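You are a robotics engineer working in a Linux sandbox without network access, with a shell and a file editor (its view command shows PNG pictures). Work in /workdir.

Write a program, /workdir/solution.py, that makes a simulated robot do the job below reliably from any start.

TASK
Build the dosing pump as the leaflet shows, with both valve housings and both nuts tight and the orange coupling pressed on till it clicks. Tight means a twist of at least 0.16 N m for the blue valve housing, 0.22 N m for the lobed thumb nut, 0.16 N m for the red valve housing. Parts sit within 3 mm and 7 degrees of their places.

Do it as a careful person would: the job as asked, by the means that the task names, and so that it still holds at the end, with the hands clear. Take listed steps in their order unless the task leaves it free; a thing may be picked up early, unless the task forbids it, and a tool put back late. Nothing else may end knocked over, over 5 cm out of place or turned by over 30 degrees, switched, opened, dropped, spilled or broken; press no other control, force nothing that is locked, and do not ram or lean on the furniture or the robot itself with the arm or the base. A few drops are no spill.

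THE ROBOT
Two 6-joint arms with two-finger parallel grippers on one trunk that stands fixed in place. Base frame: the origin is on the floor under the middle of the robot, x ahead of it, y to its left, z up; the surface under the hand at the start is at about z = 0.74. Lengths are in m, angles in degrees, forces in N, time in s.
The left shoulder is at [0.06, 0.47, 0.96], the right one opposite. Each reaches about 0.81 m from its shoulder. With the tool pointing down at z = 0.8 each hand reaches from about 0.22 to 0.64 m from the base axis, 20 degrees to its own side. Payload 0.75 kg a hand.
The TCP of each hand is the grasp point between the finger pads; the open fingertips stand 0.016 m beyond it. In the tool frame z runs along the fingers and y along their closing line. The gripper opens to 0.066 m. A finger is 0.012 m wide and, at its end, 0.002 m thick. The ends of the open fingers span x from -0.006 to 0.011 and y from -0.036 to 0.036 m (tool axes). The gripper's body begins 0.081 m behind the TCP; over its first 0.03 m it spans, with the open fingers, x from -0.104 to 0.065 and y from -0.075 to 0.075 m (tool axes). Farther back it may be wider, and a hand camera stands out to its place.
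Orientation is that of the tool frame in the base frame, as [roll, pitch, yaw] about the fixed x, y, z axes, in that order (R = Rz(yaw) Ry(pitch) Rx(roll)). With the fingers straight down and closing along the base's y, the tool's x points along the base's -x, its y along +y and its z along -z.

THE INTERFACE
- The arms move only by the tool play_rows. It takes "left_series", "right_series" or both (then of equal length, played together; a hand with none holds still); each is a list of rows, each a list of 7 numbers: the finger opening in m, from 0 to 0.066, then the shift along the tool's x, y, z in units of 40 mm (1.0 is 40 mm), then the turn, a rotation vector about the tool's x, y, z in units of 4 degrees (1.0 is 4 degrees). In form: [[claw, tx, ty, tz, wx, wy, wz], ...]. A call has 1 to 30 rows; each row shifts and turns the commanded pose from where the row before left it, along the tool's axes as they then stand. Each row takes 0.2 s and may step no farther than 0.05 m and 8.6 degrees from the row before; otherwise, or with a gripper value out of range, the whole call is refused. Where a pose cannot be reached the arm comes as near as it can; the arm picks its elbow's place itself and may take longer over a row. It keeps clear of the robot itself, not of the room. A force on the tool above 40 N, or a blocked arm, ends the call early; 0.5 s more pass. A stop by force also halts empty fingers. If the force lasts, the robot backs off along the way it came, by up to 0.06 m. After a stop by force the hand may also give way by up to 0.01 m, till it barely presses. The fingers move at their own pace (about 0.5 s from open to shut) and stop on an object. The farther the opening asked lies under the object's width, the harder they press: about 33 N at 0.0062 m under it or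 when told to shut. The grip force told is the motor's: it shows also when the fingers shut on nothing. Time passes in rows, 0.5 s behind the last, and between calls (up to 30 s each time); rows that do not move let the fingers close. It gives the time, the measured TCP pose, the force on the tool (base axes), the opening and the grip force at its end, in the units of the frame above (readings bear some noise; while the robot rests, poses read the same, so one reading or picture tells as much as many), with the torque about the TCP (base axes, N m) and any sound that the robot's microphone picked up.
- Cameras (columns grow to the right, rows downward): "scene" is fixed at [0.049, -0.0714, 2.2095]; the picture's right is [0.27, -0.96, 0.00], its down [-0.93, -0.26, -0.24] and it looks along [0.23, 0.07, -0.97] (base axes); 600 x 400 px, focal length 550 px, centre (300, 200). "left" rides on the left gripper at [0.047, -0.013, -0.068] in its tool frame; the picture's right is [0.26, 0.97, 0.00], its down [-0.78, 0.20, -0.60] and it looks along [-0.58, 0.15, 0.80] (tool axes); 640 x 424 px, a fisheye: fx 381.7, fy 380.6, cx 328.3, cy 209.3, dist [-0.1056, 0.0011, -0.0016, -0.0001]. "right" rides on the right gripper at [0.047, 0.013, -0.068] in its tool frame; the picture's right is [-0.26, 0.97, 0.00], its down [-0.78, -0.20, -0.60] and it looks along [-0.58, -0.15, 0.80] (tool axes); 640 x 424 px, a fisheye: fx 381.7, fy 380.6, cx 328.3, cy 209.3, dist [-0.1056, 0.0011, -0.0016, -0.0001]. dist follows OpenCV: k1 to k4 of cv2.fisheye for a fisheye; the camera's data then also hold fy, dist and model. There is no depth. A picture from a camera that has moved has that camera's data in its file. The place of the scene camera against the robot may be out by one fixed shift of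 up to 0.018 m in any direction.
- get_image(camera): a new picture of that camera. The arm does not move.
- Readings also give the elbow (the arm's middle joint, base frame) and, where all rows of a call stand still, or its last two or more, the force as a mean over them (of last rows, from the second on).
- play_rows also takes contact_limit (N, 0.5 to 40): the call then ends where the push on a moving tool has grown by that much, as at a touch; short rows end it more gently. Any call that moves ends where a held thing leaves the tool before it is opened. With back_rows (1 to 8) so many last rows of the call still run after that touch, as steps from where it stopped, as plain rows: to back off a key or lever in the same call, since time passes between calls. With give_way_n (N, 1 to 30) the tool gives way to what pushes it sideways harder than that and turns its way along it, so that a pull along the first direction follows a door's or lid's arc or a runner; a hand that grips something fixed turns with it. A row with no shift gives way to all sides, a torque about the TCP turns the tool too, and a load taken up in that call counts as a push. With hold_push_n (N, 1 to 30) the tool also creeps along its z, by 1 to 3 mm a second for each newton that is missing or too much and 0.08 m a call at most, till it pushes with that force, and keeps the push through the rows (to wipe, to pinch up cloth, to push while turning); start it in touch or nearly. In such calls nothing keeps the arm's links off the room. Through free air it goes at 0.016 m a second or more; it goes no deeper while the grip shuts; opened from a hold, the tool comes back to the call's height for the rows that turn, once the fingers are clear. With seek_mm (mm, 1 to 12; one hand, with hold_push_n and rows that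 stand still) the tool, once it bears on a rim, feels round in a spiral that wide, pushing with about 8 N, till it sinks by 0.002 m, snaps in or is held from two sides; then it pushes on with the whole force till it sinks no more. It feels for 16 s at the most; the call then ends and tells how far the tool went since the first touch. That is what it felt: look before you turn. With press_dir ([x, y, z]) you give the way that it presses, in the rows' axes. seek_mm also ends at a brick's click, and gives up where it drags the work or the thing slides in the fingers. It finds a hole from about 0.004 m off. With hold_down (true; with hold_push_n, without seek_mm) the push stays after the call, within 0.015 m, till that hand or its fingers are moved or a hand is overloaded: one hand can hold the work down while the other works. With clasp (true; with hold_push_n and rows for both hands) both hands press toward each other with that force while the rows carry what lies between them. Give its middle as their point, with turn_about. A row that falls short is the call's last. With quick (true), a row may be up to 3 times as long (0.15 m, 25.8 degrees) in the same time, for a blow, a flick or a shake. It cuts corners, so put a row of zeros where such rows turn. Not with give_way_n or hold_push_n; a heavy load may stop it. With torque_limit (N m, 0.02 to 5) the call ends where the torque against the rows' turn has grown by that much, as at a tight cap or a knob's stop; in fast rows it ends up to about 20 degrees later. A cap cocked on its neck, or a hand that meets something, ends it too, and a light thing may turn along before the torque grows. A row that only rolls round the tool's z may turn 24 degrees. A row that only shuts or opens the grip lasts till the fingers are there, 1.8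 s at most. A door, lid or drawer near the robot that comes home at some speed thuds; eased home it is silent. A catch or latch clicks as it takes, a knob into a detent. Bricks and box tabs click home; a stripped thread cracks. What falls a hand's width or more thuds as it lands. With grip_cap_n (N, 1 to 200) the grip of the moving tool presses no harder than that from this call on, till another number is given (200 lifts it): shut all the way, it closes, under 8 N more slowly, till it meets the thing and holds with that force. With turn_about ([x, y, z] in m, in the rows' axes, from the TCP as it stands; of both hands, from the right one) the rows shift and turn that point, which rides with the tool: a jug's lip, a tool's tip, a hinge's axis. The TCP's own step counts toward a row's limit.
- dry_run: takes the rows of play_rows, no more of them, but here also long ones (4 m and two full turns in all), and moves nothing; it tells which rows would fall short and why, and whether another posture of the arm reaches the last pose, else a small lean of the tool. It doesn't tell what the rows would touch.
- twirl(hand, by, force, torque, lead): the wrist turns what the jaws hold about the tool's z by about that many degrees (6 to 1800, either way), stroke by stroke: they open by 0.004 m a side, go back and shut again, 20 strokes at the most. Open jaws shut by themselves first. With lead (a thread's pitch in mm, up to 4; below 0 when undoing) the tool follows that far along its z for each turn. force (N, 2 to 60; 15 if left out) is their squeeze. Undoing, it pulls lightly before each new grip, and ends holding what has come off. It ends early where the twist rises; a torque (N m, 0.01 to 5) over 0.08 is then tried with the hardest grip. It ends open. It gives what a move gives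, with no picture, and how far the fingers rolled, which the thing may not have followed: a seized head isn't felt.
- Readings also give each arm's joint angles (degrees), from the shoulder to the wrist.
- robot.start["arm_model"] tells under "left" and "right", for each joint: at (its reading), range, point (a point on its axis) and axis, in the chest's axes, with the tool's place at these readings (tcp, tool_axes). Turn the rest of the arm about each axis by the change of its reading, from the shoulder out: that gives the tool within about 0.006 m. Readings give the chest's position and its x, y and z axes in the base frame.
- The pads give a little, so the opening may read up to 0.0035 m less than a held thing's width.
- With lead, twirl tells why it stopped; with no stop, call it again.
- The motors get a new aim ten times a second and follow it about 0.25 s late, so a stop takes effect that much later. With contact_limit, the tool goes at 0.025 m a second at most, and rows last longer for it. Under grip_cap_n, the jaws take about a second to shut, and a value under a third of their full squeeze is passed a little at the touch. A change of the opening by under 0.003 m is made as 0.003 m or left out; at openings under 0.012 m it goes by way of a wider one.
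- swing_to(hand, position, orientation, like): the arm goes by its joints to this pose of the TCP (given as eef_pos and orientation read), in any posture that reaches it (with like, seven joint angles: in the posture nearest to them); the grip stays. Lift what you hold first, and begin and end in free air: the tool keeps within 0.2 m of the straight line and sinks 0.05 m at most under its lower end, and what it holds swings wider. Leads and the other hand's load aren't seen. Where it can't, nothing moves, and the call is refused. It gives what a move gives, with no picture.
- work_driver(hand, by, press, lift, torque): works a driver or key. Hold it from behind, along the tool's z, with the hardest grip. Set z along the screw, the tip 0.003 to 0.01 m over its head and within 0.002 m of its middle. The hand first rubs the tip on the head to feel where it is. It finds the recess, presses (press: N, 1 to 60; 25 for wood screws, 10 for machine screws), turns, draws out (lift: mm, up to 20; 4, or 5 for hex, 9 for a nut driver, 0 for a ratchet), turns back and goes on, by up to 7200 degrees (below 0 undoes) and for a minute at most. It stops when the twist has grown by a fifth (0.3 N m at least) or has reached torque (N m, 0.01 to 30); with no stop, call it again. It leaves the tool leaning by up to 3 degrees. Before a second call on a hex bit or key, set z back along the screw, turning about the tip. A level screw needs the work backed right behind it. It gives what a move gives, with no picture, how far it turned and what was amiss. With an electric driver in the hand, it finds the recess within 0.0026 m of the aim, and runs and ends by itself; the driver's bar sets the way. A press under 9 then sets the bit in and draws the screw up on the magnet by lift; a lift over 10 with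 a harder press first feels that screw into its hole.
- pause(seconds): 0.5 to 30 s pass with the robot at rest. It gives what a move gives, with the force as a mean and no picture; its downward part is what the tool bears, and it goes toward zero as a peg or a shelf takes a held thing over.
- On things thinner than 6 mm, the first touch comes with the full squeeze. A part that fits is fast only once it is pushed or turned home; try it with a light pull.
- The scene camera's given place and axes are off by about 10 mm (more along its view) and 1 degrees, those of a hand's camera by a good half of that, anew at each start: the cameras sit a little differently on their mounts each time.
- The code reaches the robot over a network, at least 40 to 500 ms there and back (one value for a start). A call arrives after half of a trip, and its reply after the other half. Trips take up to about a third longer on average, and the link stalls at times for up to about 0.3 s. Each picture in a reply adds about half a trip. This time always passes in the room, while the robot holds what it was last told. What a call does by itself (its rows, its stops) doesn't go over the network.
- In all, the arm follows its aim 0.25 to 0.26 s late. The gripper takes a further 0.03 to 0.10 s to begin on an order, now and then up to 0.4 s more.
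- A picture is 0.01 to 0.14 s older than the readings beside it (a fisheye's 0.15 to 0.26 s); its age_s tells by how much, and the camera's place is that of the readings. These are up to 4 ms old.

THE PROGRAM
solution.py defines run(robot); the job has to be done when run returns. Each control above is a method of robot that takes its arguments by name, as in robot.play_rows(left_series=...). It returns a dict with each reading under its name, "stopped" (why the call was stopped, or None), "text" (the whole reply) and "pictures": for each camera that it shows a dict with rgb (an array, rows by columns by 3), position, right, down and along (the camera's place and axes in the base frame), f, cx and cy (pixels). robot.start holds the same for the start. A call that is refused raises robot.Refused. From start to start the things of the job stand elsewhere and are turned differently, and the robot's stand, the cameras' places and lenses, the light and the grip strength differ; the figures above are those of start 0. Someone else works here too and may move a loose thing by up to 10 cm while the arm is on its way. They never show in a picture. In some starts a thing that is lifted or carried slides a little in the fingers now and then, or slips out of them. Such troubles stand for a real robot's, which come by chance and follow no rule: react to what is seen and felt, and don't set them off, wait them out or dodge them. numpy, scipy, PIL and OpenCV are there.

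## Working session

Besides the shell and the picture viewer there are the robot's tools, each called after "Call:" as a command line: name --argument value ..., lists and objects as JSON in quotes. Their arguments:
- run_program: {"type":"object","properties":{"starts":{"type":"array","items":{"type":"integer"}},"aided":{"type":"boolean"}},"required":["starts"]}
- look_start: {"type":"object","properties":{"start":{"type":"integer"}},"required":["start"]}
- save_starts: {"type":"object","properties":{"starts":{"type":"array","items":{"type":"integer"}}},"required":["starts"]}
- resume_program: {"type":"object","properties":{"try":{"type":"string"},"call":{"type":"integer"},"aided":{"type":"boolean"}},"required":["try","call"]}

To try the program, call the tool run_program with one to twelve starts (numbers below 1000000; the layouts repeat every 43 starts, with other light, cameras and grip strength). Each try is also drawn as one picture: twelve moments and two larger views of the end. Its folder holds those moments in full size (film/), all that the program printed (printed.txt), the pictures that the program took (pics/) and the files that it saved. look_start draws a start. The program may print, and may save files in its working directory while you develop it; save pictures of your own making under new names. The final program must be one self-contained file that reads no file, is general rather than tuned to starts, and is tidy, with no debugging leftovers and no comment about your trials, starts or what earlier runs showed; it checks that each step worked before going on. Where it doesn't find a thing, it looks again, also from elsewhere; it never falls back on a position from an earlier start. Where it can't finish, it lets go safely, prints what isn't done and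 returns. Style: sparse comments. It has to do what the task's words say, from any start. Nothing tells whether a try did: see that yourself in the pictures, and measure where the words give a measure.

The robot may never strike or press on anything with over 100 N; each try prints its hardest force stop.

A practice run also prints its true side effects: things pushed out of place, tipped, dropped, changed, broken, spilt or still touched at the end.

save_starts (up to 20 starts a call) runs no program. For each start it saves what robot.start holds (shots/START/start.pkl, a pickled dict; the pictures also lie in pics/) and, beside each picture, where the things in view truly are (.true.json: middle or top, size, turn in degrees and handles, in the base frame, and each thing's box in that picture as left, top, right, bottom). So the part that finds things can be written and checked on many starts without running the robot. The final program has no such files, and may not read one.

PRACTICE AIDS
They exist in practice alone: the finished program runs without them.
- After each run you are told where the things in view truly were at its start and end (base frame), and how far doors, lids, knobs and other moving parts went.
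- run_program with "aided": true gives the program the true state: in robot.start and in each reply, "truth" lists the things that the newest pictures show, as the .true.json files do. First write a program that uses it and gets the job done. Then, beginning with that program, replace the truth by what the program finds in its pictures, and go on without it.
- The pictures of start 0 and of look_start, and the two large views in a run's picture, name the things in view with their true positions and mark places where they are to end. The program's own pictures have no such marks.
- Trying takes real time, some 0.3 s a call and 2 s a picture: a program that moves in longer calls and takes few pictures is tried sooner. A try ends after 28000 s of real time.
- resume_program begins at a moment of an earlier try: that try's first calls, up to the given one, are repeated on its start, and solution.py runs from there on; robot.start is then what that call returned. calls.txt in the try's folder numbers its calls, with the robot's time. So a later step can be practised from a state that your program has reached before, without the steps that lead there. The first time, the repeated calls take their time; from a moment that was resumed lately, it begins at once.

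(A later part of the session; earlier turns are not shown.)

Call:
run_program --starts '[0,1,2,3,4,5,6,7,8,9,10,11]' --aided true

```text
start 0: the program ran to its end; ended at 199 s after 135 calls; force stops 0; side effects: none; picture: runs/007_start0/film.png
truly, at the start (base frame, m): valve seat middle [0.314, -0.034, 0.75], turned -112.0 degrees; ball cage middle [0.251, -0.158, 0.751], turned 132.0 degrees; brass spacer middle [0.586, -0.173, 0.745], turned 118.0 degrees; valve seat middle [0.463, 0.46, 0.75], turned 104.0 degrees; valve ball middle [0.328, -0.109, 0.748], turned 100.0 degrees; ball cage middle [0.594, 0.192, 0.751], turned -46.0 degrees; brass spacer middle [0.267, -0.231, 0.745], turned -31.0 degrees; barrel seal middle [0.598, 0.082, 0.744], turned -136.0 degrees; pump barrel middle [0.355, 0.393, 0.777], turned -92.0 degrees; pump piston middle [0.57, -0.07, 0.805], turned 78.0 degrees; rod gland middle [0.466, -0.273, 0.757], turned 128.0 degrees; pump yoke middle [0.287, -0.443, 0.745], turned 44.0 degrees; stroke sleeve middle [0.399, -0.301, 0.751], turned 3.0 degrees; blue valve housing middle [0.427, 0.316, 0.765], turned 36.0 degrees; lobed thumb nut middle [0.438, -0.411, 0.752], turned 111.0 degrees; red valve housing middle [0.463, 0.238, 0.761], turned 49.0 degrees
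truly, at the end (base frame, m): valve seat middle [0.314, -0.034, 0.75], turned -112.0 degrees; ball cage middle [0.251, -0.158, 0.751], turned 132.0 degrees; brass spacer middle [0.586, -0.173, 0.745], turned 118.0 degrees; valve seat middle [0.463, 0.46, 0.75], turned 104.0 degrees; valve ball middle [0.328, -0.109, 0.748], turned 100.0 degrees; ball cage middle [0.594, 0.192, 0.751], turned -46.0 degrees; brass spacer middle [0.267, -0.231, 0.745], turned -31.0 degrees; barrel seal middle [0.598, 0.082, 0.744], turned -136.0 degrees; pump barrel middle [0.355, 0.393, 0.777], turned -92.0 degrees; pump piston middle [0.57, -0.07, 0.805], turned 78.0 degrees; rod gland middle [0.466, -0.273, 0.757], turned 128.0 degrees; pump yoke middle [0.287, -0.443, 0.745], turned 44.0 degrees; stroke sleeve middle [0.399, -0.301, 0.751], turned 3.0 degrees; blue valve housing middle [0.427, 0.316, 0.765], turned 36.0 degrees; lobed thumb nut middle [0.438, -0.411, 0.752], turned 111.0 degrees; red valve housing middle [0.463, 0.238, 0.761], turned 49.0 degrees

start 1: the program ran to its end; ended at 163 s after 124 calls; force stops 0; side effects: none; picture: runs/007_start1/film.png
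truly, at the start (base frame, m): valve seat middle [0.372, 0.05, 0.75], turned 124.0 degrees; valve ball middle [0.414, 0.029, 0.748], turned -39.0 degrees; ball cage middle [0.606, 0.263, 0.751], turned 167.0 degrees; brass spacer middle [0.645, -0.379, 0.745], turned 78.0 degrees; valve seat middle [0.573, 0.216, 0.75], turned -41.0 degrees; valve ball middle [0.457, -0.149, 0.748], turned 124.0 degrees; ball cage middle [0.436, 0.394, 0.751], turned -157.0 degrees; brass spacer middle [0.738, -0.239, 0.745], turned 10.0 degrees; barrel seal middle [0.417, 0.178, 0.744], turned -96.0 degrees; pump barrel middle [0.501, 0.431, 0.777], turned -26.0 degrees; pump piston middle [0.395, -0.085, 0.805], turned 70.0 degrees; rod gland middle [0.56, -0.319, 0.757], turned 170.0 degrees; pump yoke middle [0.384, -0.293, 0.745], turned 83.0 degrees; stroke sleeve middle [0.639, 0.056, 0.751], turned 72.0 degrees; blue valve housing middle [0.636, 0.366, 0.765], turned 16.0 degrees; lobed thumb nut middle [0.475, -0.314, 0.752], turned -163.0 degrees
truly, at the end (base frame, m): valve seat middle [0.372, 0.05, 0.75], turned 124.0 degrees; valve ball middle [0.414, 0.029, 0.748], turned -39.0 degrees; ball cage middle [0.606, 0.263, 0.751], turned 167.0 degrees; brass spacer middle [0.645, -0.379, 0.745], turned 78.0 degrees; valve seat middle [0.573, 0.216, 0.75], turned -41.0 degrees; valve ball middle [0.457, -0.149, 0.748], turned 124.0 degrees; ball cage middle [0.436, 0.394, 0.751], turned -157.0 degrees; brass spacer middle [0.738, -0.239, 0.745], turned 10.0 degrees; barrel seal middle [0.417, 0.178, 0.744], turned -96.0 degrees; pump barrel middle [0.501, 0.431, 0.777], turned -26.0 degrees; pump piston middle [0.395, -0.085, 0.805], turned 70.0 degrees; rod gland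 middle [0.56, -0.319, 0.757], turned 170.0 degrees; pump yoke middle [0.384, -0.293, 0.745], turned 83.0 degrees; stroke sleeve middle [0.639, 0.056, 0.751], turned 72.0 degrees; blue valve housing middle [0.636, 0.366, 0.765], turned 16.0 degrees; lobed thumb nut middle [0.475, -0.314, 0.752], turned -163.0 degrees

start 2: the program ran to its end; ended at 154 s after 121 calls; force stops 0; side effects: none; picture: runs/007_start2/film.png
truly, at the start (base frame, m): valve seat middle [0.538, 0.332, 0.75], turned 175.0 degrees; valve ball middle [0.391, 0.139, 0.748], turned -33.0 degrees; ball cage middle [0.24, 0.278, 0.751], turned 66.0 degrees; brass spacer middle [0.434, -0.212, 0.745], turned 47.0 degrees; valve seat middle [0.311, 0.288, 0.75], turned 179.0 degrees; valve ball middle [0.515, -0.032, 0.748], turned 49.0 degrees; ball cage middle [0.279, 0.183, 0.751], turned -10.0 degrees; brass spacer middle [0.55, -0.272, 0.745], turned -23.0 degrees; barrel seal middle [0.523, 0.104, 0.744], turned 59.0 degrees; pump barrel middle [0.432, 0.318, 0.777], turned -114.0 degrees; pump piston middle [0.479, 0.028, 0.805], turned -12.0 degrees; rod gland middle [0.542, -0.154, 0.757], turned -88.0 degrees; pump yoke middle [0.258, -0.471, 0.745], turned 132.0 degrees; stroke sleeve middle [0.285, -0.046, 0.751], turned -24.0 degrees; blue valve housing middle [0.405, 0.393, 0.765], turned 70.0 degrees; lobed thumb nut middle [0.246, -0.102, 0.752], turned -11.0 degrees
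truly, at the end (base frame, m): valve seat middle [0.538, 0.332, 0.75], turned 175.0 degrees; valve ball middle [0.391, 0.139, 0.748], turned -33.0 degrees; ball cage middle [0.24, 0.278, 0.751], turned 66.0 degrees; brass spacer middle [0.434, -0.212, 0.745], turned 47.0 degrees; valve seat middle [0.311, 0.288, 0.75], turned 179.0 degrees; valve ball middle [0.515, -0.032, 0.748], turned 49.0 degrees; ball cage middle [0.279, 0.183, 0.751], turned -10.0 degrees; brass spacer middle [0.55, -0.272, 0.745], turned -23.0 degrees; barrel seal middle [0.523, 0.104, 0.744], turned 59.0 degrees; pump barrel middle [0.432, 0.318, 0.777], turned -114.0 degrees; pump piston middle [0.479, 0.028, 0.805], turned -12.0 degrees; rod gland middle [0.542, -0.154, 0.757], turned -88.0 degrees; pump yoke middle [0.258, -0.471, 0.745], turned 132.0 degrees; blue valve housing middle [0.405, 0.393, 0.765], turned 70.0 degrees; lobed thumb nut middle [0.246, -0.102, 0.752], turned -11.0 degrees; red valve housing middle [0.233, 0.012, 0.761], turned -90.0 degrees

start 3: the program ran to its end; ended at 198 s after 140 calls; force stops 0; side effects: none; picture: runs/007_start3/film.png
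truly, at the start (base frame, m): valve seat middle [0.411, -0.147, 0.75], turned -5.0 degrees; valve ball middle [0.53, 0.316, 0.748], turned -144.0 degrees; ball cage middle [0.306, -0.108, 0.751], turned -105.0 degrees; brass spacer middle [0.297, -0.396, 0.745], turned -93.0 degrees; valve seat middle [0.409, 0.06, 0.75], turned 110.0 degrees; valve ball middle [0.575, 0.111, 0.748], turned 60.0 degrees; ball cage middle [0.405, 0.0, 0.751], turned 89.0 degrees; brass spacer middle [0.439, -0.409, 0.745], turned 22.0 degrees; barrel seal middle [0.391, 0.452, 0.744], turned 26.0 degrees; pump barrel middle [0.329, 0.35, 0.777], turned -34.0 degrees; pump piston middle [0.432, -0.255, 0.805], turned -78.0 degrees; rod gland middle [0.618, -0.029, 0.757], turned -43.0 degrees; pump yoke middle [0.476, -0.322, 0.745], turned 177.0 degrees; stroke sleeve middle [0.573, -0.389, 0.751], turned -121.0 degrees; blue valve housing middle [0.611, 0.267, 0.765], turned -78.0 degrees; lobed thumb nut middle [0.351, -0.015, 0.752], turned -141.0 degrees
truly, at the end (base frame, m): valve seat middle [0.411, -0.147, 0.75], turned -5.0 degrees; valve ball middle [0.53, 0.316, 0.748], turned -144.0 degrees; ball cage middle [0.306, -0.108, 0.751], turned -105.0 degrees; brass spacer middle [0.297, -0.396, 0.745], turned -93.0 degrees; valve seat middle [0.409, 0.06, 0.75], turned 110.0 degrees; valve ball middle [0.575, 0.111, 0.748], turned 60.0 degrees; ball cage middle [0.405, 0.0, 0.751], turned 89.0 degrees; brass spacer middle [0.439, -0.409, 0.745], turned 22.0 degrees; barrel seal middle [0.391, 0.452, 0.744], turned 26.0 degrees; pump barrel middle [0.329, 0.35, 0.777], turned -34.0 degrees; pump piston middle [0.432, -0.255, 0.805], turned -78.0 degrees; rod gland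 middle [0.618, -0.029, 0.757], turned -43.0 degrees; pump yoke middle [0.476, -0.322, 0.745], turned 177.0 degrees; stroke sleeve middle [0.573, -0.389, 0.751], turned -121.0 degrees; blue valve housing middle [0.611, 0.267, 0.765], turned -78.0 degrees; lobed thumb nut middle [0.351, -0.015, 0.752], turned -141.0 degrees

start 4: the program ran to its end; ended at 158 s after 126 calls; force stops 0; side effects: none; picture: runs/007_start4/film.png
truly, at the start (base frame, m): valve seat middle [0.586, 0.367, 0.75], turned -140.0 degrees; valve ball middle [0.567, 0.092, 0.748], turned -174.0 degrees; ball cage middle [0.402, 0.003, 0.751], turned -36.0 degrees; brass spacer middle [0.418, -0.36, 0.745], turned -75.0 degrees; valve seat middle [0.506, 0.229, 0.75], turned 93.0 degrees; valve ball middle [0.278, 0.159, 0.748], turned -85.0 degrees; ball cage middle [0.438, 0.445, 0.751], turned 6.0 degrees; brass spacer middle [0.437, -0.467, 0.745], turned 32.0 degrees; barrel seal middle [0.615, 0.246, 0.744], turned -37.0 degrees; pump barrel middle [0.309, 0.432, 0.777], turned 22.0 degrees; pump piston middle [0.545, -0.154, 0.805], turned 10.0 degrees; rod gland middle [0.573, -0.247, 0.757], turned 96.0 degrees; pump yoke middle [0.314, -0.336, 0.745], turned 66.0 degrees; stroke sleeve middle [0.543, -0.469, 0.751], turned -159.0 degrees; blue valve housing middle [0.336, 0.049, 0.765], turned -8.0 degrees; lobed thumb nut middle [0.331, -0.221, 0.752], turned 180.0 degrees
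truly, at the end (base frame, m): valve seat middle [0.586, 0.367, 0.75], turned -140.0 degrees; valve ball middle [0.567, 0.092, 0.748], turned -174.0 degrees; ball cage middle [0.402, 0.003, 0.751], turned -36.0 degrees; brass spacer middle [0.418, -0.36, 0.745], turned -75.0 degrees; valve seat middle [0.506, 0.229, 0.75], turned 93.0 degrees; valve ball middle [0.278, 0.159, 0.748], turned -85.0 degrees; ball cage middle [0.438, 0.445, 0.751], turned 6.0 degrees; brass spacer middle [0.437, -0.467, 0.745], turned 32.0 degrees; barrel seal middle [0.615, 0.246, 0.744], turned -37.0 degrees; pump barrel middle [0.309, 0.432, 0.777], turned 22.0 degrees; pump piston middle [0.545, -0.154, 0.805], turned 10.0 degrees; rod gland middle [0.573, -0.247, 0.757], turned 96.0 degrees; pump yoke middle [0.314, -0.336, 0.745], turned 66.0 degrees; stroke sleeve middle [0.543, -0.469, 0.751], turned -159.0 degrees; blue valve housing middle [0.336, 0.049, 0.765], turned -8.0 degrees; lobed thumb nut middle [0.331, -0.221, 0.752], turned 180.0 degrees

start 5: the program ran to its end; ended at 167 s after 129 calls; force stops 0; side effects: none; picture: runs/007_start5/film.png
truly, at the start (base frame, m): valve seat middle [0.315, 0.058, 0.75], turned 108.0 degrees; valve ball middle [0.404, -0.157, 0.748], turned 51.0 degrees; ball cage middle [0.37, -0.046, 0.751], turned -91.0 degrees; brass spacer middle [0.609, -0.065, 0.745], turned -47.0 degrees; valve seat middle [0.398, 0.011, 0.75], turned 74.0 degrees; valve ball middle [0.588, 0.033, 0.748], turned 31.0 degrees; ball cage middle [0.342, 0.107, 0.751], turned -27.0 degrees; brass spacer middle [0.579, -0.113, 0.745], turned -118.0 degrees; barrel seal middle [0.532, 0.405, 0.744], turned -164.0 degrees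; pump barrel middle [0.35, 0.288, 0.777], turned -132.0 degrees; pump piston middle [0.455, -0.398, 0.805], turned 15.0 degrees; rod gland middle [0.362, -0.502, 0.757], turned 166.0 degrees; pump yoke middle [0.329, -0.302, 0.745], turned -93.0 degrees; stroke sleeve middle [0.479, -0.477, 0.751], turned 147.0 degrees; blue valve housing middle [0.435, 0.275, 0.765], turned 180.0 degrees; lobed thumb nut middle [0.59, -0.368, 0.752], turned -90.0 degrees
truly, at the end (base frame, m): valve seat middle [0.315, 0.058, 0.75], turned 108.0 degrees; valve ball middle [0.404, -0.157, 0.748], turned 51.0 degrees; ball cage middle [0.37, -0.046, 0.751], turned -91.0 degrees; brass spacer middle [0.609, -0.065, 0.745], turned -47.0 degrees; valve seat middle [0.398, 0.011, 0.75], turned 74.0 degrees; valve ball middle [0.588, 0.033, 0.748], turned 31.0 degrees; ball cage middle [0.342, 0.107, 0.751], turned -27.0 degrees; brass spacer middle [0.579, -0.113, 0.745], turned -118.0 degrees; barrel seal middle [0.532, 0.405, 0.744], turned -164.0 degrees; pump barrel middle [0.35, 0.288, 0.777], turned -132.0 degrees; pump piston middle [0.455, -0.398, 0.805], turned 15.0 degrees; rod gland middle [0.362, -0.502, 0.757], turned 166.0 degrees; pump yoke middle [0.329, -0.302, 0.745], turned -93.0 degrees; stroke sleeve middle [0.479, -0.477, 0.751], turned 147.0 degrees; blue valve housing middle [0.435, 0.275, 0.765], turned 180.0 degrees; lobed thumb nut middle [0.59, -0.368, 0.752], turned -90.0 degrees

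start 6: the program ran to its end; ended at 175 s after 122 calls; force stops 0; side effects: none; picture: runs/007_start6/film.png
truly, at the start (base frame, m): valve seat middle [0.641, 0.226, 0.75], turned 155.0 degrees; valve ball middle [0.548, 0.39, 0.748], turned 39.0 degrees; ball cage middle [0.628, 0.105, 0.751], turned -25.0 degrees; brass spacer middle [0.247, -0.407, 0.745], turned -46.0 degrees; valve seat middle [0.504, -0.116, 0.75], turned -2.0 degrees; valve ball middle [0.307, 0.242, 0.748], turned -5.0 degrees; ball cage middle [0.329, 0.12, 0.751], turned -44.0 degrees; brass spacer middle [0.472, -0.411, 0.745], turned 40.0 degrees; barrel seal middle [0.555, 0.247, 0.744], turned -40.0 degrees; pump barrel middle [0.422, 0.276, 0.777], turned -146.0 degrees; pump piston middle [0.272, -0.193, 0.805], turned -119.0 degrees; rod gland middle [0.518, -0.188, 0.757], turned -91.0 degrees; pump yoke middle [0.352, -0.32, 0.745], turned -59.0 degrees; stroke sleeve middle [0.524, -0.002, 0.751], turned -131.0 degrees; blue valve housing middle [0.457, 0.134, 0.765], turned -107.0 degrees; lobed thumb nut middle [0.579, -0.165, 0.752], turned -25.0 degrees
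truly, at the end (base frame, m): valve seat middle [0.641, 0.226, 0.75], turned 155.0 degrees; valve ball middle [0.548, 0.39, 0.748], turned 39.0 degrees; ball cage middle [0.628, 0.105, 0.751], turned -25.0 degrees; brass spacer middle [0.247, -0.407, 0.745], turned -46.0 degrees; valve seat middle [0.504, -0.116, 0.75], turned -2.0 degrees; valve ball middle [0.307, 0.242, 0.748], turned -5.0 degrees; ball cage middle [0.329, 0.12, 0.751], turned -44.0 degrees; brass spacer middle [0.472, -0.411, 0.745], turned 40.0 degrees; barrel seal middle [0.555, 0.247, 0.744], turned -40.0 degrees; pump barrel middle [0.422, 0.276, 0.777], turned -146.0 degrees; pump piston middle [0.272, -0.193, 0.805], turned -119.0 degrees; rod gland middle [0.518, -0.188, 0.757], turned -91.0 degrees; pump yoke middle [0.352, -0.32, 0.745], turned -59.0 degrees; stroke sleeve middle [0.524, -0.002, 0.751], turned -131.0 degrees; blue valve housing middle [0.457, 0.134, 0.765], turned -107.0 degrees; lobed thumb nut middle [0.579, -0.165, 0.752], turned -25.0 degrees

start 7: the program ran to its end; ended at 153 s after 124 calls; force stops 0; side effects: none; picture: runs/007_start7/film.png
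truly, at the start (base frame, m): valve seat middle [0.314, 0.424, 0.75], turned -123.0 degrees; valve ball middle [0.492, 0.406, 0.748], turned -3.0 degrees; ball cage middle [0.295, 0.006, 0.751], turned -88.0 degrees; brass spacer middle [0.518, -0.362, 0.745], turned -75.0 degrees; valve seat middle [0.395, 0.033, 0.75], turned -69.0 degrees; valve ball middle [0.57, -0.007, 0.748], turned 75.0 degrees; ball cage middle [0.381, 0.167, 0.751], turned 108.0 degrees; brass spacer middle [0.432, -0.177, 0.745], turned 156.0 degrees; barrel seal middle [0.635, 0.118, 0.744], turned -74.0 degrees; pump barrel middle [0.437, 0.397, 0.777], turned -22.0 degrees; pump piston middle [0.402, -0.04, 0.805], turned -163.0 degrees; rod gland middle [0.568, -0.485, 0.757], turned -155.0 degrees; pump yoke middle [0.324, -0.285, 0.745], turned -112.0 degrees; stroke sleeve middle [0.518, -0.25, 0.751], turned 80.0 degrees; blue valve housing middle [0.587, 0.413, 0.765], turned 101.0 degrees; lobed thumb nut middle [0.362, -0.161, 0.752], turned 48.0 degrees
truly, at the end (base frame, m): valve seat middle [0.314, 0.424, 0.75], turned -123.0 degrees; valve ball middle [0.492, 0.406, 0.748], turned -3.0 degrees; ball cage middle [0.295, 0.006, 0.751], turned -88.0 degrees; brass spacer middle [0.518, -0.362, 0.745], turned -75.0 degrees; valve seat middle [0.395, 0.033, 0.75], turned -69.0 degrees; valve ball middle [0.57, -0.007, 0.748], turned 75.0 degrees; ball cage middle [0.381, 0.167, 0.751], turned 108.0 degrees; brass spacer middle [0.432, -0.177, 0.745], turned 156.0 degrees; barrel seal middle [0.635, 0.118, 0.744], turned -74.0 degrees; pump barrel middle [0.437, 0.397, 0.777], turned -22.0 degrees; pump piston middle [0.402, -0.04, 0.805], turned -163.0 degrees; rod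 gland middle [0.568, -0.485, 0.757], turned -155.0 degrees; pump yoke middle [0.324, -0.285, 0.745], turned -112.0 degrees; stroke sleeve middle [0.518, -0.25, 0.751], turned 80.0 degrees; blue valve housing middle [0.587, 0.413, 0.765], turned 101.0 degrees; lobed thumb nut middle [0.362, -0.161, 0.752], turned 48.0 degrees

start 8: the program ran to its end; ended at 161 s after 132 calls; force stops 0; side effects: none; picture: runs/007_start8/film.png
truly, at the start (base frame, m): valve seat middle [0.346, 0.186, 0.75], turned 133.0 degrees; valve ball middle [0.419, 0.109, 0.748], turned 97.0 degrees; ball cage middle [0.709, 0.269, 0.751], turned -106.0 degrees; brass spacer middle [0.443, -0.422, 0.745], turned 43.0 degrees; valve seat middle [0.633, 0.378, 0.75], turned 2.0 degrees; valve ball middle [0.49, 0.371, 0.748], turned 58.0 degrees; ball cage middle [0.404, 0.361, 0.751], turned 39.0 degrees; brass spacer middle [0.543, 0.097, 0.745], turned 83.0 degrees; barrel seal middle [0.522, 0.205, 0.744], turned 165.0 degrees; pump barrel middle [0.491, 0.477, 0.777], turned 176.0 degrees; pump piston middle [0.423, -0.517, 0.805], turned 88.0 degrees; rod gland middle [0.527, -0.431, 0.757], turned -129.0 degrees; pump yoke middle [0.388, -0.215, 0.745], turned -45.0 degrees; stroke sleeve middle [0.313, -0.454, 0.751], turned -139.0 degrees; blue valve housing middle [0.308, 0.284, 0.765], turned -139.0 degrees; lobed thumb nut middle [0.589, -0.352, 0.752], turned -72.0 degrees
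truly, at the end (base frame, m): valve seat middle [0.346, 0.186, 0.75], turned 133.0 degrees; valve ball middle [0.419, 0.109, 0.748], turned 97.0 degrees; ball cage middle [0.709, 0.269, 0.751], turned -106.0 degrees; brass spacer middle [0.443, -0.422, 0.745], turned 43.0 degrees; valve seat middle [0.633, 0.378, 0.75], turned 2.0 degrees; valve ball middle [0.49, 0.371, 0.748], turned 58.0 degrees; ball cage middle [0.404, 0.361, 0.751], turned 39.0 degrees; brass spacer middle [0.543, 0.097, 0.745], turned 83.0 degrees; barrel seal middle [0.522, 0.205, 0.744], turned 165.0 degrees; pump barrel middle [0.491, 0.477, 0.777], turned 176.0 degrees; pump piston middle [0.423, -0.517, 0.805], turned 88.0 degrees; rod gland middle [0.527, -0.431, 0.757], turned -129.0 degrees; pump yoke middle [0.388, -0.215, 0.745], turned -45.0 degrees; stroke sleeve middle [0.313, -0.454, 0.751], turned -139.0 degrees; blue valve housing middle [0.308, 0.284, 0.765], turned -139.0 degrees; lobed thumb nut middle [0.589, -0.352, 0.752], turned -72.0 degrees

start 9: the program ran to its end; ended at 176 s after 139 calls; force stops 0; side effects: none; picture: runs/007_start9/film.png
truly, at the start (base frame, m): valve seat middle [0.576, -0.118, 0.75], turned -5.0 degrees; valve ball middle [0.567, 0.053, 0.748], turned 109.0 degrees; ball cage middle [0.545, -0.068, 0.751], turned -149.0 degrees; brass spacer middle [0.377, -0.336, 0.745], turned 144.0 degrees; valve seat middle [0.652, 0.169, 0.75], turned 138.0 degrees; valve ball middle [0.385, 0.054, 0.748], turned -37.0 degrees; ball cage middle [0.585, -0.198, 0.751], turned 165.0 degrees; brass spacer middle [0.504, -0.564, 0.745], turned 154.0 degrees; barrel seal middle [0.329, -0.168, 0.744], turned 74.0 degrees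; pump barrel middle [0.534, 0.24, 0.777], turned -40.0 degrees; pump piston middle [0.333, -0.474, 0.805], turned 122.0 degrees; rod gland middle [0.645, -0.421, 0.757], turned 154.0 degrees; pump yoke middle [0.486, -0.422, 0.745], turned 19.0 degrees; stroke sleeve middle [0.329, -0.263, 0.751], turned -123.0 degrees; blue valve housing middle [0.468, 0.123, 0.765], turned -92.0 degrees; lobed thumb nut middle [0.721, -0.476, 0.752], turned 118.0 degrees
truly, at the end (base frame, m): valve seat middle [0.576, -0.118, 0.75], turned -5.0 degrees; valve ball middle [0.567, 0.053, 0.748], turned 109.0 degrees; ball cage middle [0.545, -0.068, 0.751], turned -149.0 degrees; brass spacer middle [0.377, -0.336, 0.745], turned 144.0 degrees; valve seat middle [0.652, 0.169, 0.75], turned 138.0 degrees; valve ball middle [0.385, 0.054, 0.748], turned -37.0 degrees; ball cage middle [0.585, -0.198, 0.751], turned 165.0 degrees; brass spacer middle [0.504, -0.564, 0.745], turned 154.0 degrees; barrel seal middle [0.329, -0.168, 0.744], turned 74.0 degrees; pump barrel middle [0.534, 0.24, 0.777], turned -40.0 degrees; pump piston middle [0.333, -0.474, 0.805], turned 122.0 degrees; rod gland middle [0.645, -0.421, 0.757], turned 154.0 degrees; pump yoke middle [0.486, -0.422, 0.745], turned 19.0 degrees; stroke sleeve middle [0.329, -0.263, 0.751], turned -123.0 degrees; blue valve housing middle [0.468, 0.123, 0.765], turned -92.0 degrees; lobed thumb nut middle [0.721, -0.476, 0.752], turned 118.0 degrees

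start 10: the program ran to its end; ended at 151 s after 121 calls; force stops 0; side effects: none; picture: runs/007_start10/film.png
truly, at the start (base frame, m): valve seat middle [0.459, 0.249, 0.75], turned 143.0 degrees; valve ball middle [0.389, -0.094, 0.748], turned -108.0 degrees; ball cage middle [0.298, -0.107, 0.751], turned 40.0 degrees; brass spacer middle [0.583, -0.389, 0.745], turned 60.0 degrees; valve seat middle [0.579, -0.214, 0.75], turned 144.0 degrees; valve ball middle [0.344, -0.149, 0.748], turned -159.0 degrees; ball cage middle [0.691, 0.115, 0.751], turned -32.0 degrees; brass spacer middle [0.565, -0.604, 0.745], turned 106.0 degrees; barrel seal middle [0.446, 0.34, 0.744], turned -167.0 degrees; pump barrel middle [0.554, 0.172, 0.777], turned 150.0 degrees; pump piston middle [0.361, -0.206, 0.805], turned 150.0 degrees; rod gland middle [0.64, -0.451, 0.757], turned -57.0 degrees; pump yoke middle [0.448, -0.468, 0.745], turned 96.0 degrees; stroke sleeve middle [0.567, 0.018, 0.751], turned -171.0 degrees; blue valve housing middle [0.364, 0.213, 0.765], turned -74.0 degrees; lobed thumb nut middle [0.526, -0.273, 0.752], turned -117.0 degrees
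truly, at the end (base frame, m): valve seat middle [0.459, 0.249, 0.75], turned 143.0 degrees; valve ball middle [0.389, -0.094, 0.748], turned -108.0 degrees; ball cage middle [0.298, -0.107, 0.751], turned 40.0 degrees; brass spacer middle [0.583, -0.389, 0.745], turned 60.0 degrees; valve seat middle [0.579, -0.214, 0.75], turned 144.0 degrees; valve ball middle [0.344, -0.149, 0.748], turned -159.0 degrees; ball cage middle [0.691, 0.115, 0.751], turned -32.0 degrees; brass spacer middle [0.565, -0.604, 0.745], turned 106.0 degrees; barrel seal middle [0.446, 0.34, 0.744], turned -167.0 degrees; pump barrel middle [0.554, 0.172, 0.777], turned 150.0 degrees; pump piston middle [0.361, -0.206, 0.805], turned 150.0 degrees; rod gland middle [0.64, -0.451, 0.757], turned -57.0 degrees; pump yoke middle [0.448, -0.468, 0.745], turned 96.0 degrees; stroke sleeve middle [0.567, 0.018, 0.751], turned -171.0 degrees; blue valve housing middle [0.364, 0.213, 0.765], turned -74.0 degrees; lobed thumb nut middle [0.526, -0.273, 0.752], turned -117.0 degrees

start 11: the program ran to its end; ended at 160 s after 127 calls; force stops 0; side effects: none; picture: runs/007_start11/film.png
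truly, at the start (base frame, m): valve seat middle [0.339, 0.026, 0.75], turned 86.0 degrees; valve ball middle [0.439, 0.392, 0.748], turned -36.0 degrees; ball cage middle [0.492, 0.318, 0.751], turned -147.0 degrees; brass spacer middle [0.507, -0.022, 0.745], turned -55.0 degrees; valve seat middle [0.282, 0.136, 0.75], turned -147.0 degrees; valve ball middle [0.444, 0.228, 0.748], turned -156.0 degrees; ball cage middle [0.31, 0.233, 0.751], turned -62.0 degrees; brass spacer middle [0.537, 0.127, 0.745], turned 47.0 degrees; barrel seal middle [0.549, 0.542, 0.744], turned 107.0 degrees; pump barrel middle [0.342, 0.1, 0.777], turned -169.0 degrees; pump piston middle [0.531, -0.239, 0.805], turned 103.0 degrees; rod gland middle [0.281, -0.027, 0.757], turned 25.0 degrees; pump yoke middle [0.326, -0.254, 0.745], turned -171.0 degrees; stroke sleeve middle [0.335, -0.14, 0.751], turned 31.0 degrees; blue valve housing middle [0.52, 0.418, 0.765], turned 97.0 degrees; lobed thumb nut middle [0.347, -0.364, 0.752], turned -31.0 degrees
truly, at the end (base frame, m): valve seat middle [0.339, 0.026, 0.75], turned 86.0 degrees; valve ball middle [0.439, 0.392, 0.748], turned -36.0 degrees; ball cage middle [0.492, 0.318, 0.751], turned -147.0 degrees; brass spacer middle [0.507, -0.022, 0.745], turned -55.0 degrees; valve seat middle [0.282, 0.136, 0.75], turned -147.0 degrees; valve ball middle [0.444, 0.228, 0.748], turned -156.0 degrees; ball cage middle [0.31, 0.233, 0.751], turned -62.0 degrees; brass spacer middle [0.537, 0.127, 0.745], turned 47.0 degrees; barrel seal middle [0.549, 0.542, 0.744], turned 107.0 degrees; pump barrel middle [0.342, 0.1, 0.777], turned -169.0 degrees; pump piston middle [0.531, -0.239, 0.805], turned 103.0 degrees; rod gland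 middle [0.281, -0.027, 0.757], turned 25.0 degrees; pump yoke middle [0.326, -0.254, 0.745], turned -171.0 degrees; stroke sleeve middle [0.335, -0.14, 0.751], turned 31.0 degrees; blue valve housing middle [0.52, 0.418, 0.765], turned 97.0 degrees; lobed thumb nut middle [0.347, -0.364, 0.752], turned -31.0 degrees
```

```bash
cd /workdir; cat runs/007_start0/log.txt runs/007_start5/log.txt
```

```text
left 7 [-0.3 -1.8  4.1] [-0.   0.   1.4] [-1.8  0.7 -1.1] [ 2.9 -0.9  1.3] [-0.8 -0.3 -0.8] [ 0.1  0.5 -0.9] [ 2.  -0.6  2.2] [ 0.2 -1.4  2. ] [ 0.9  0.7 -0.2] [0.12 1.03 0.47 0.14 0.23 0.25]
left 7 [-1.9  1.8 -3.9] [ 0.4 -0.8  1.2] [-2.5  1.7 -4.5] [ 4.  -2.7  3.7] [-1.8  1.5 -1.9] [ 1.3 -1.4  1.6] [-2.7  1.5 -4.8] [ 1.5 -0.5  4.7] [ 0.6  0.7 -0.2] [0.14 1.02 0.25 0.11 0.25 0.25]
left 7 [ 3.3  3.4 -0.2] [-0.9 -0.7 -1.1] [ 0.  -1.   0.9] [-0.5  0.1  0.9] [ 0.4 -0.1 -3.6] [ 0.7 -1.   2.1] [-0.8  0.5 -0.3] [ 0.7  1.  -2.3] [ 1.2  1.1 -0.5] [0.14 1.06 0.28 0.13 0.16 0.25]
left 7 [-6.7 -3.8  0.1] [ 1.5 -0.1 -0.1] [ 0.2  0.3 -0.8] [ 0.3 -0.7  6.2] [-1.2  1.9 -1.4] [ 0.4 -0.4 -1.2] [-0.  -1.3  0.6] [-1.3  0.6  2.1] [ 1.   0.8 -0. ] [0.14 1.   0.25 0.1  0.17 0.25]
left 6 [-0.9  0.4 -6.1] [-0.4  0.6 -0.2] [ 0.6 -0.7  2.6] [ 0.6 -0.4 -2. ] [ 0.1  0.5 -1.3] [ 0.6 -0.5  0.9] [ 0.1 -0.1  0.4] [ 0.3  0.1 -0. ] [0.15 0.93 0.29 0.14 0.15 0.25]
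left 7 [ 3.3 -0.8  2.3] [-0.7 -0.4  0.3] [-0.9 -0.4  0.2] [0.8 0.6 0.4] [-0.4 -0.4  0.2] [1.1 1.2 0.6] [-1.2 -0.5  0.5] [0.2 0.7 0.6] [-0.1  0.1 -0.1] [0.14 0.93 0.29 0.19 0.15 0.25]
right 7 [-0.3  2.6  4.4] [-0.4 -1.1  1.4] [0.4 1.  2.5] [-0.2 -0.8 -1.6] [0.2 0.4 0.2] [ 0.1 -1.2 -1.7] [ 0.6 -0.8 -1.2] [-0.4  1.7  5.3] [0.3 0.3 0.4] [0.18 1.03 0.4  0.17 0.2  0.25]
right 7 [-0.1 -1.4 -1.2] [1.3 1.2 3.3] [-1.5 -2.3 -2.8] [-1.2  0.9 -1.3] [ 0.  -0.4  1. ] [1.1 0.8 1.5] [-0.5 -1.  -3.1] [-0.6  0.3 -1.6] [ 0.6 -0.2  0.4] [0.14 1.04 0.45 0.13 0.14 0.25]
right 7 [ 5.1  2.9 -0.4] [-0.3 -0.  -0.7] [-0.7 -0.5  0.6] [-0.8  0.4  0.2] [ 0.8 -0.3 -0. ] [-0.4 -0.2 -0.7] [-0.7 -0.3 -0.8] [-0.6  0.8  0.6] [0.5 0.1 0.5] [0.14 1.03 0.5  0.16 0.14 0.25]
right 5 [-4.8 -3.3  1.6] [0.6 1.  2.8] [1.1 0.6 1.6] [ 0.2 -1.1 -1.9] [-1.7  0.5 -1.4] [-0.2  0.1 -0.4] [-0.2  0.1  0.2] [0.15 1.03 0.45 0.16 0.17 0.25]
right 7 [-2.4  0.9 -3. ] [ 0.2 -0.7 -1.8] [0.3 0.3 1.4] [-1.2 -0.7 -2. ] [0.8 0.6 1.2] [0.9 0.3 0.2] [-0.6  0.8 -0.7] [-1.2  0.7  0.4] [-0.   0.4 -0.2] [0.14 1.03 0.34 0.15 0.14 0.25]
right 7 [ 4.  -0.2  2.2] [ 0.3 -0.9 -0.7] [ 0.9  0.8 -0.6] [-1.1 -0.5  1.5] [-0.2  1.6  2.4] [-0.7 -0.4 -1.4] [-0.2 -1.6 -1.9] [-0.8  3.6  3.3] [-1.1  0.7 -0.1] [0.17 1.06 0.38 0.1  0.2  0.25]
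left 7 [ 2.1 -0.1  6.2] [ 0.1 -1.3  1.1] [ 0.7  0.7 -0.2] [-1.1 -0.1 -0.1] [ 1.1 -0.9  2. ] [-1.7  0.1 -0.7] [ 0.4  1.1 -0.8] [ 0.1 -2.   2.2] [-0.4 -0.4 -0.2] [0.11 0.98 0.4  0.15 0.33 0.25]
left 7 [ 0.9 -0.7  0.4] [-2.1  1.6 -2. ] [2.1 0.4 0.1] [-1.6 -1.   0.1] [ 0.3 -1.1  0.5] [-0.4  0.8 -0.4] [ 0.1  0.8 -0.2] [ 0.4 -2.2  3.1] [-0.8 -0.6 -0.1] [0.09 0.98 0.38 0.1  0.21 0.25]
left 6 [ 3.7  2.3 -0.7] [-0.9  1.1 -1.2] [-0.6  0.5 -1. ] [ 0.7 -0.6  1.2] [-0.9  0.7 -0.6] [ 1.  -0.8  0.2] [ 0.2  0.2 -0. ] [-0.8 -0.3 -0.6] [0.09 0.98 0.37 0.13 0.14 0.25]
left 7 [-4.9 -2.9  1.5] [ 0.3  1.3 -0.2] [-0.6 -1.3  0.9] [ 0.3  0.7 -0.1] [-0.3  1.2  0.1] [ 0.4 -1.   0.6] [-0.1  0.2 -0.1] [-0.4  0.5 -0.2] [-1.  -0.6 -0. ] [0.1  0.98 0.28 0.12 0.2  0.25]
left 5 [-2.9  0.8 -2.5] [ 0.   0.5 -1.7] [-1.6 -0.3 -0.5] [-1.1 -0.8  0.9] [ 1.8  0.5 -1.4] [ 0.1 -0.1 -0.4] [ 0.1 -0.1  0.2] [0.08 0.99 0.28 0.11 0.18 0.25]
left 7 [ 3.3 -0.8  1.5] [ 0.4 -0.4 -0.3] [-1.   1.5 -1.5] [ 0.9 -1.5  0.5] [ 1.2 -0.5  0.3] [-0.2  1.8  0.7] [ 0.3 -1.   1.4] [ 0.  -0.8 -0.7] [0.6 0.8 0.1] [0.12 1.02 0.36 0.12 0.14 0.25]
right 7 [-0.   0.   5.3] [-0.   0.5  1.5] [-0.5 -1.6 -0.3] [2.2 1.5 3.4] [ 0.1 -0.6 -1.4] [-1.2  0.2 -2.7] [ 1.6 -0.8 -0.4] [-0.4  1.   2.3] [ 0.8 -0.6  0.3] [0.16 1.03 0.52 0.18 0.27 0.25]
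right 7 [-0.9 -1.4  0.1] [1.  0.8 0.9] [-2.1 -1.6 -2.3] [1.5 1.7 4. ] [ 0.4 -0.1 -2.3] [-1.  -1.5 -4.3] [-0.9 -0.1  2.1] [1. 1. 1.] [ 1.1 -0.9  0.2] [0.13 1.   0.46 0.16 0.31 0.25]
right 7 [ 1.4  1.3 -5.6] [0.  1.  0.8] [0.1 0.3 1.9] [ 0.5 -0.9 -1.7] [0.3 0.6 1.7] [-0.7  0.9  0.7] [-1.8 -1.5 -1.3] [ 1.7 -0.7  0.6] [ 1.3 -0.8  0.2] [0.15 1.14 0.3  0.12 0.27 0.25]
right 7 [-6.4 -3.3  2.6] [ 1.1  1.4 -0.9] [-0.5 -1.5  0.3] [ 0.1 -0.  -1.7] [-1.2 -1.  -1.8] [-0.7 -0.   0.1] [2.1 1.1 2.7] [-0.6  0.3  0.2] [ 0.1  0.  -0.1] [0.16 1.01 0.34 0.1  0.14 0.25]
right 2 [-1.4  0.9 -2.3] [-0.8  0.3  0.1] [ 0.  -0.3  0.6] [ 0.3 -0.1 -0. ] [0.16 0.94 0.37 0.1  0.2  0.25]
right 7 [ 3.2 -1.   2.5] [0.3 0.9 1.6] [-0.4 -0.9 -0.3] [-0.6 -0.8 -0.3] [0.4 0.8 1.1] [0.1 0.5 1.2] [ 0.8 -0.4  1.1] [-1.1  1.5 -2.1] [-0.2  0.1  0.2] [0.13 0.9  0.39 0.16 0.24 0.25]
```

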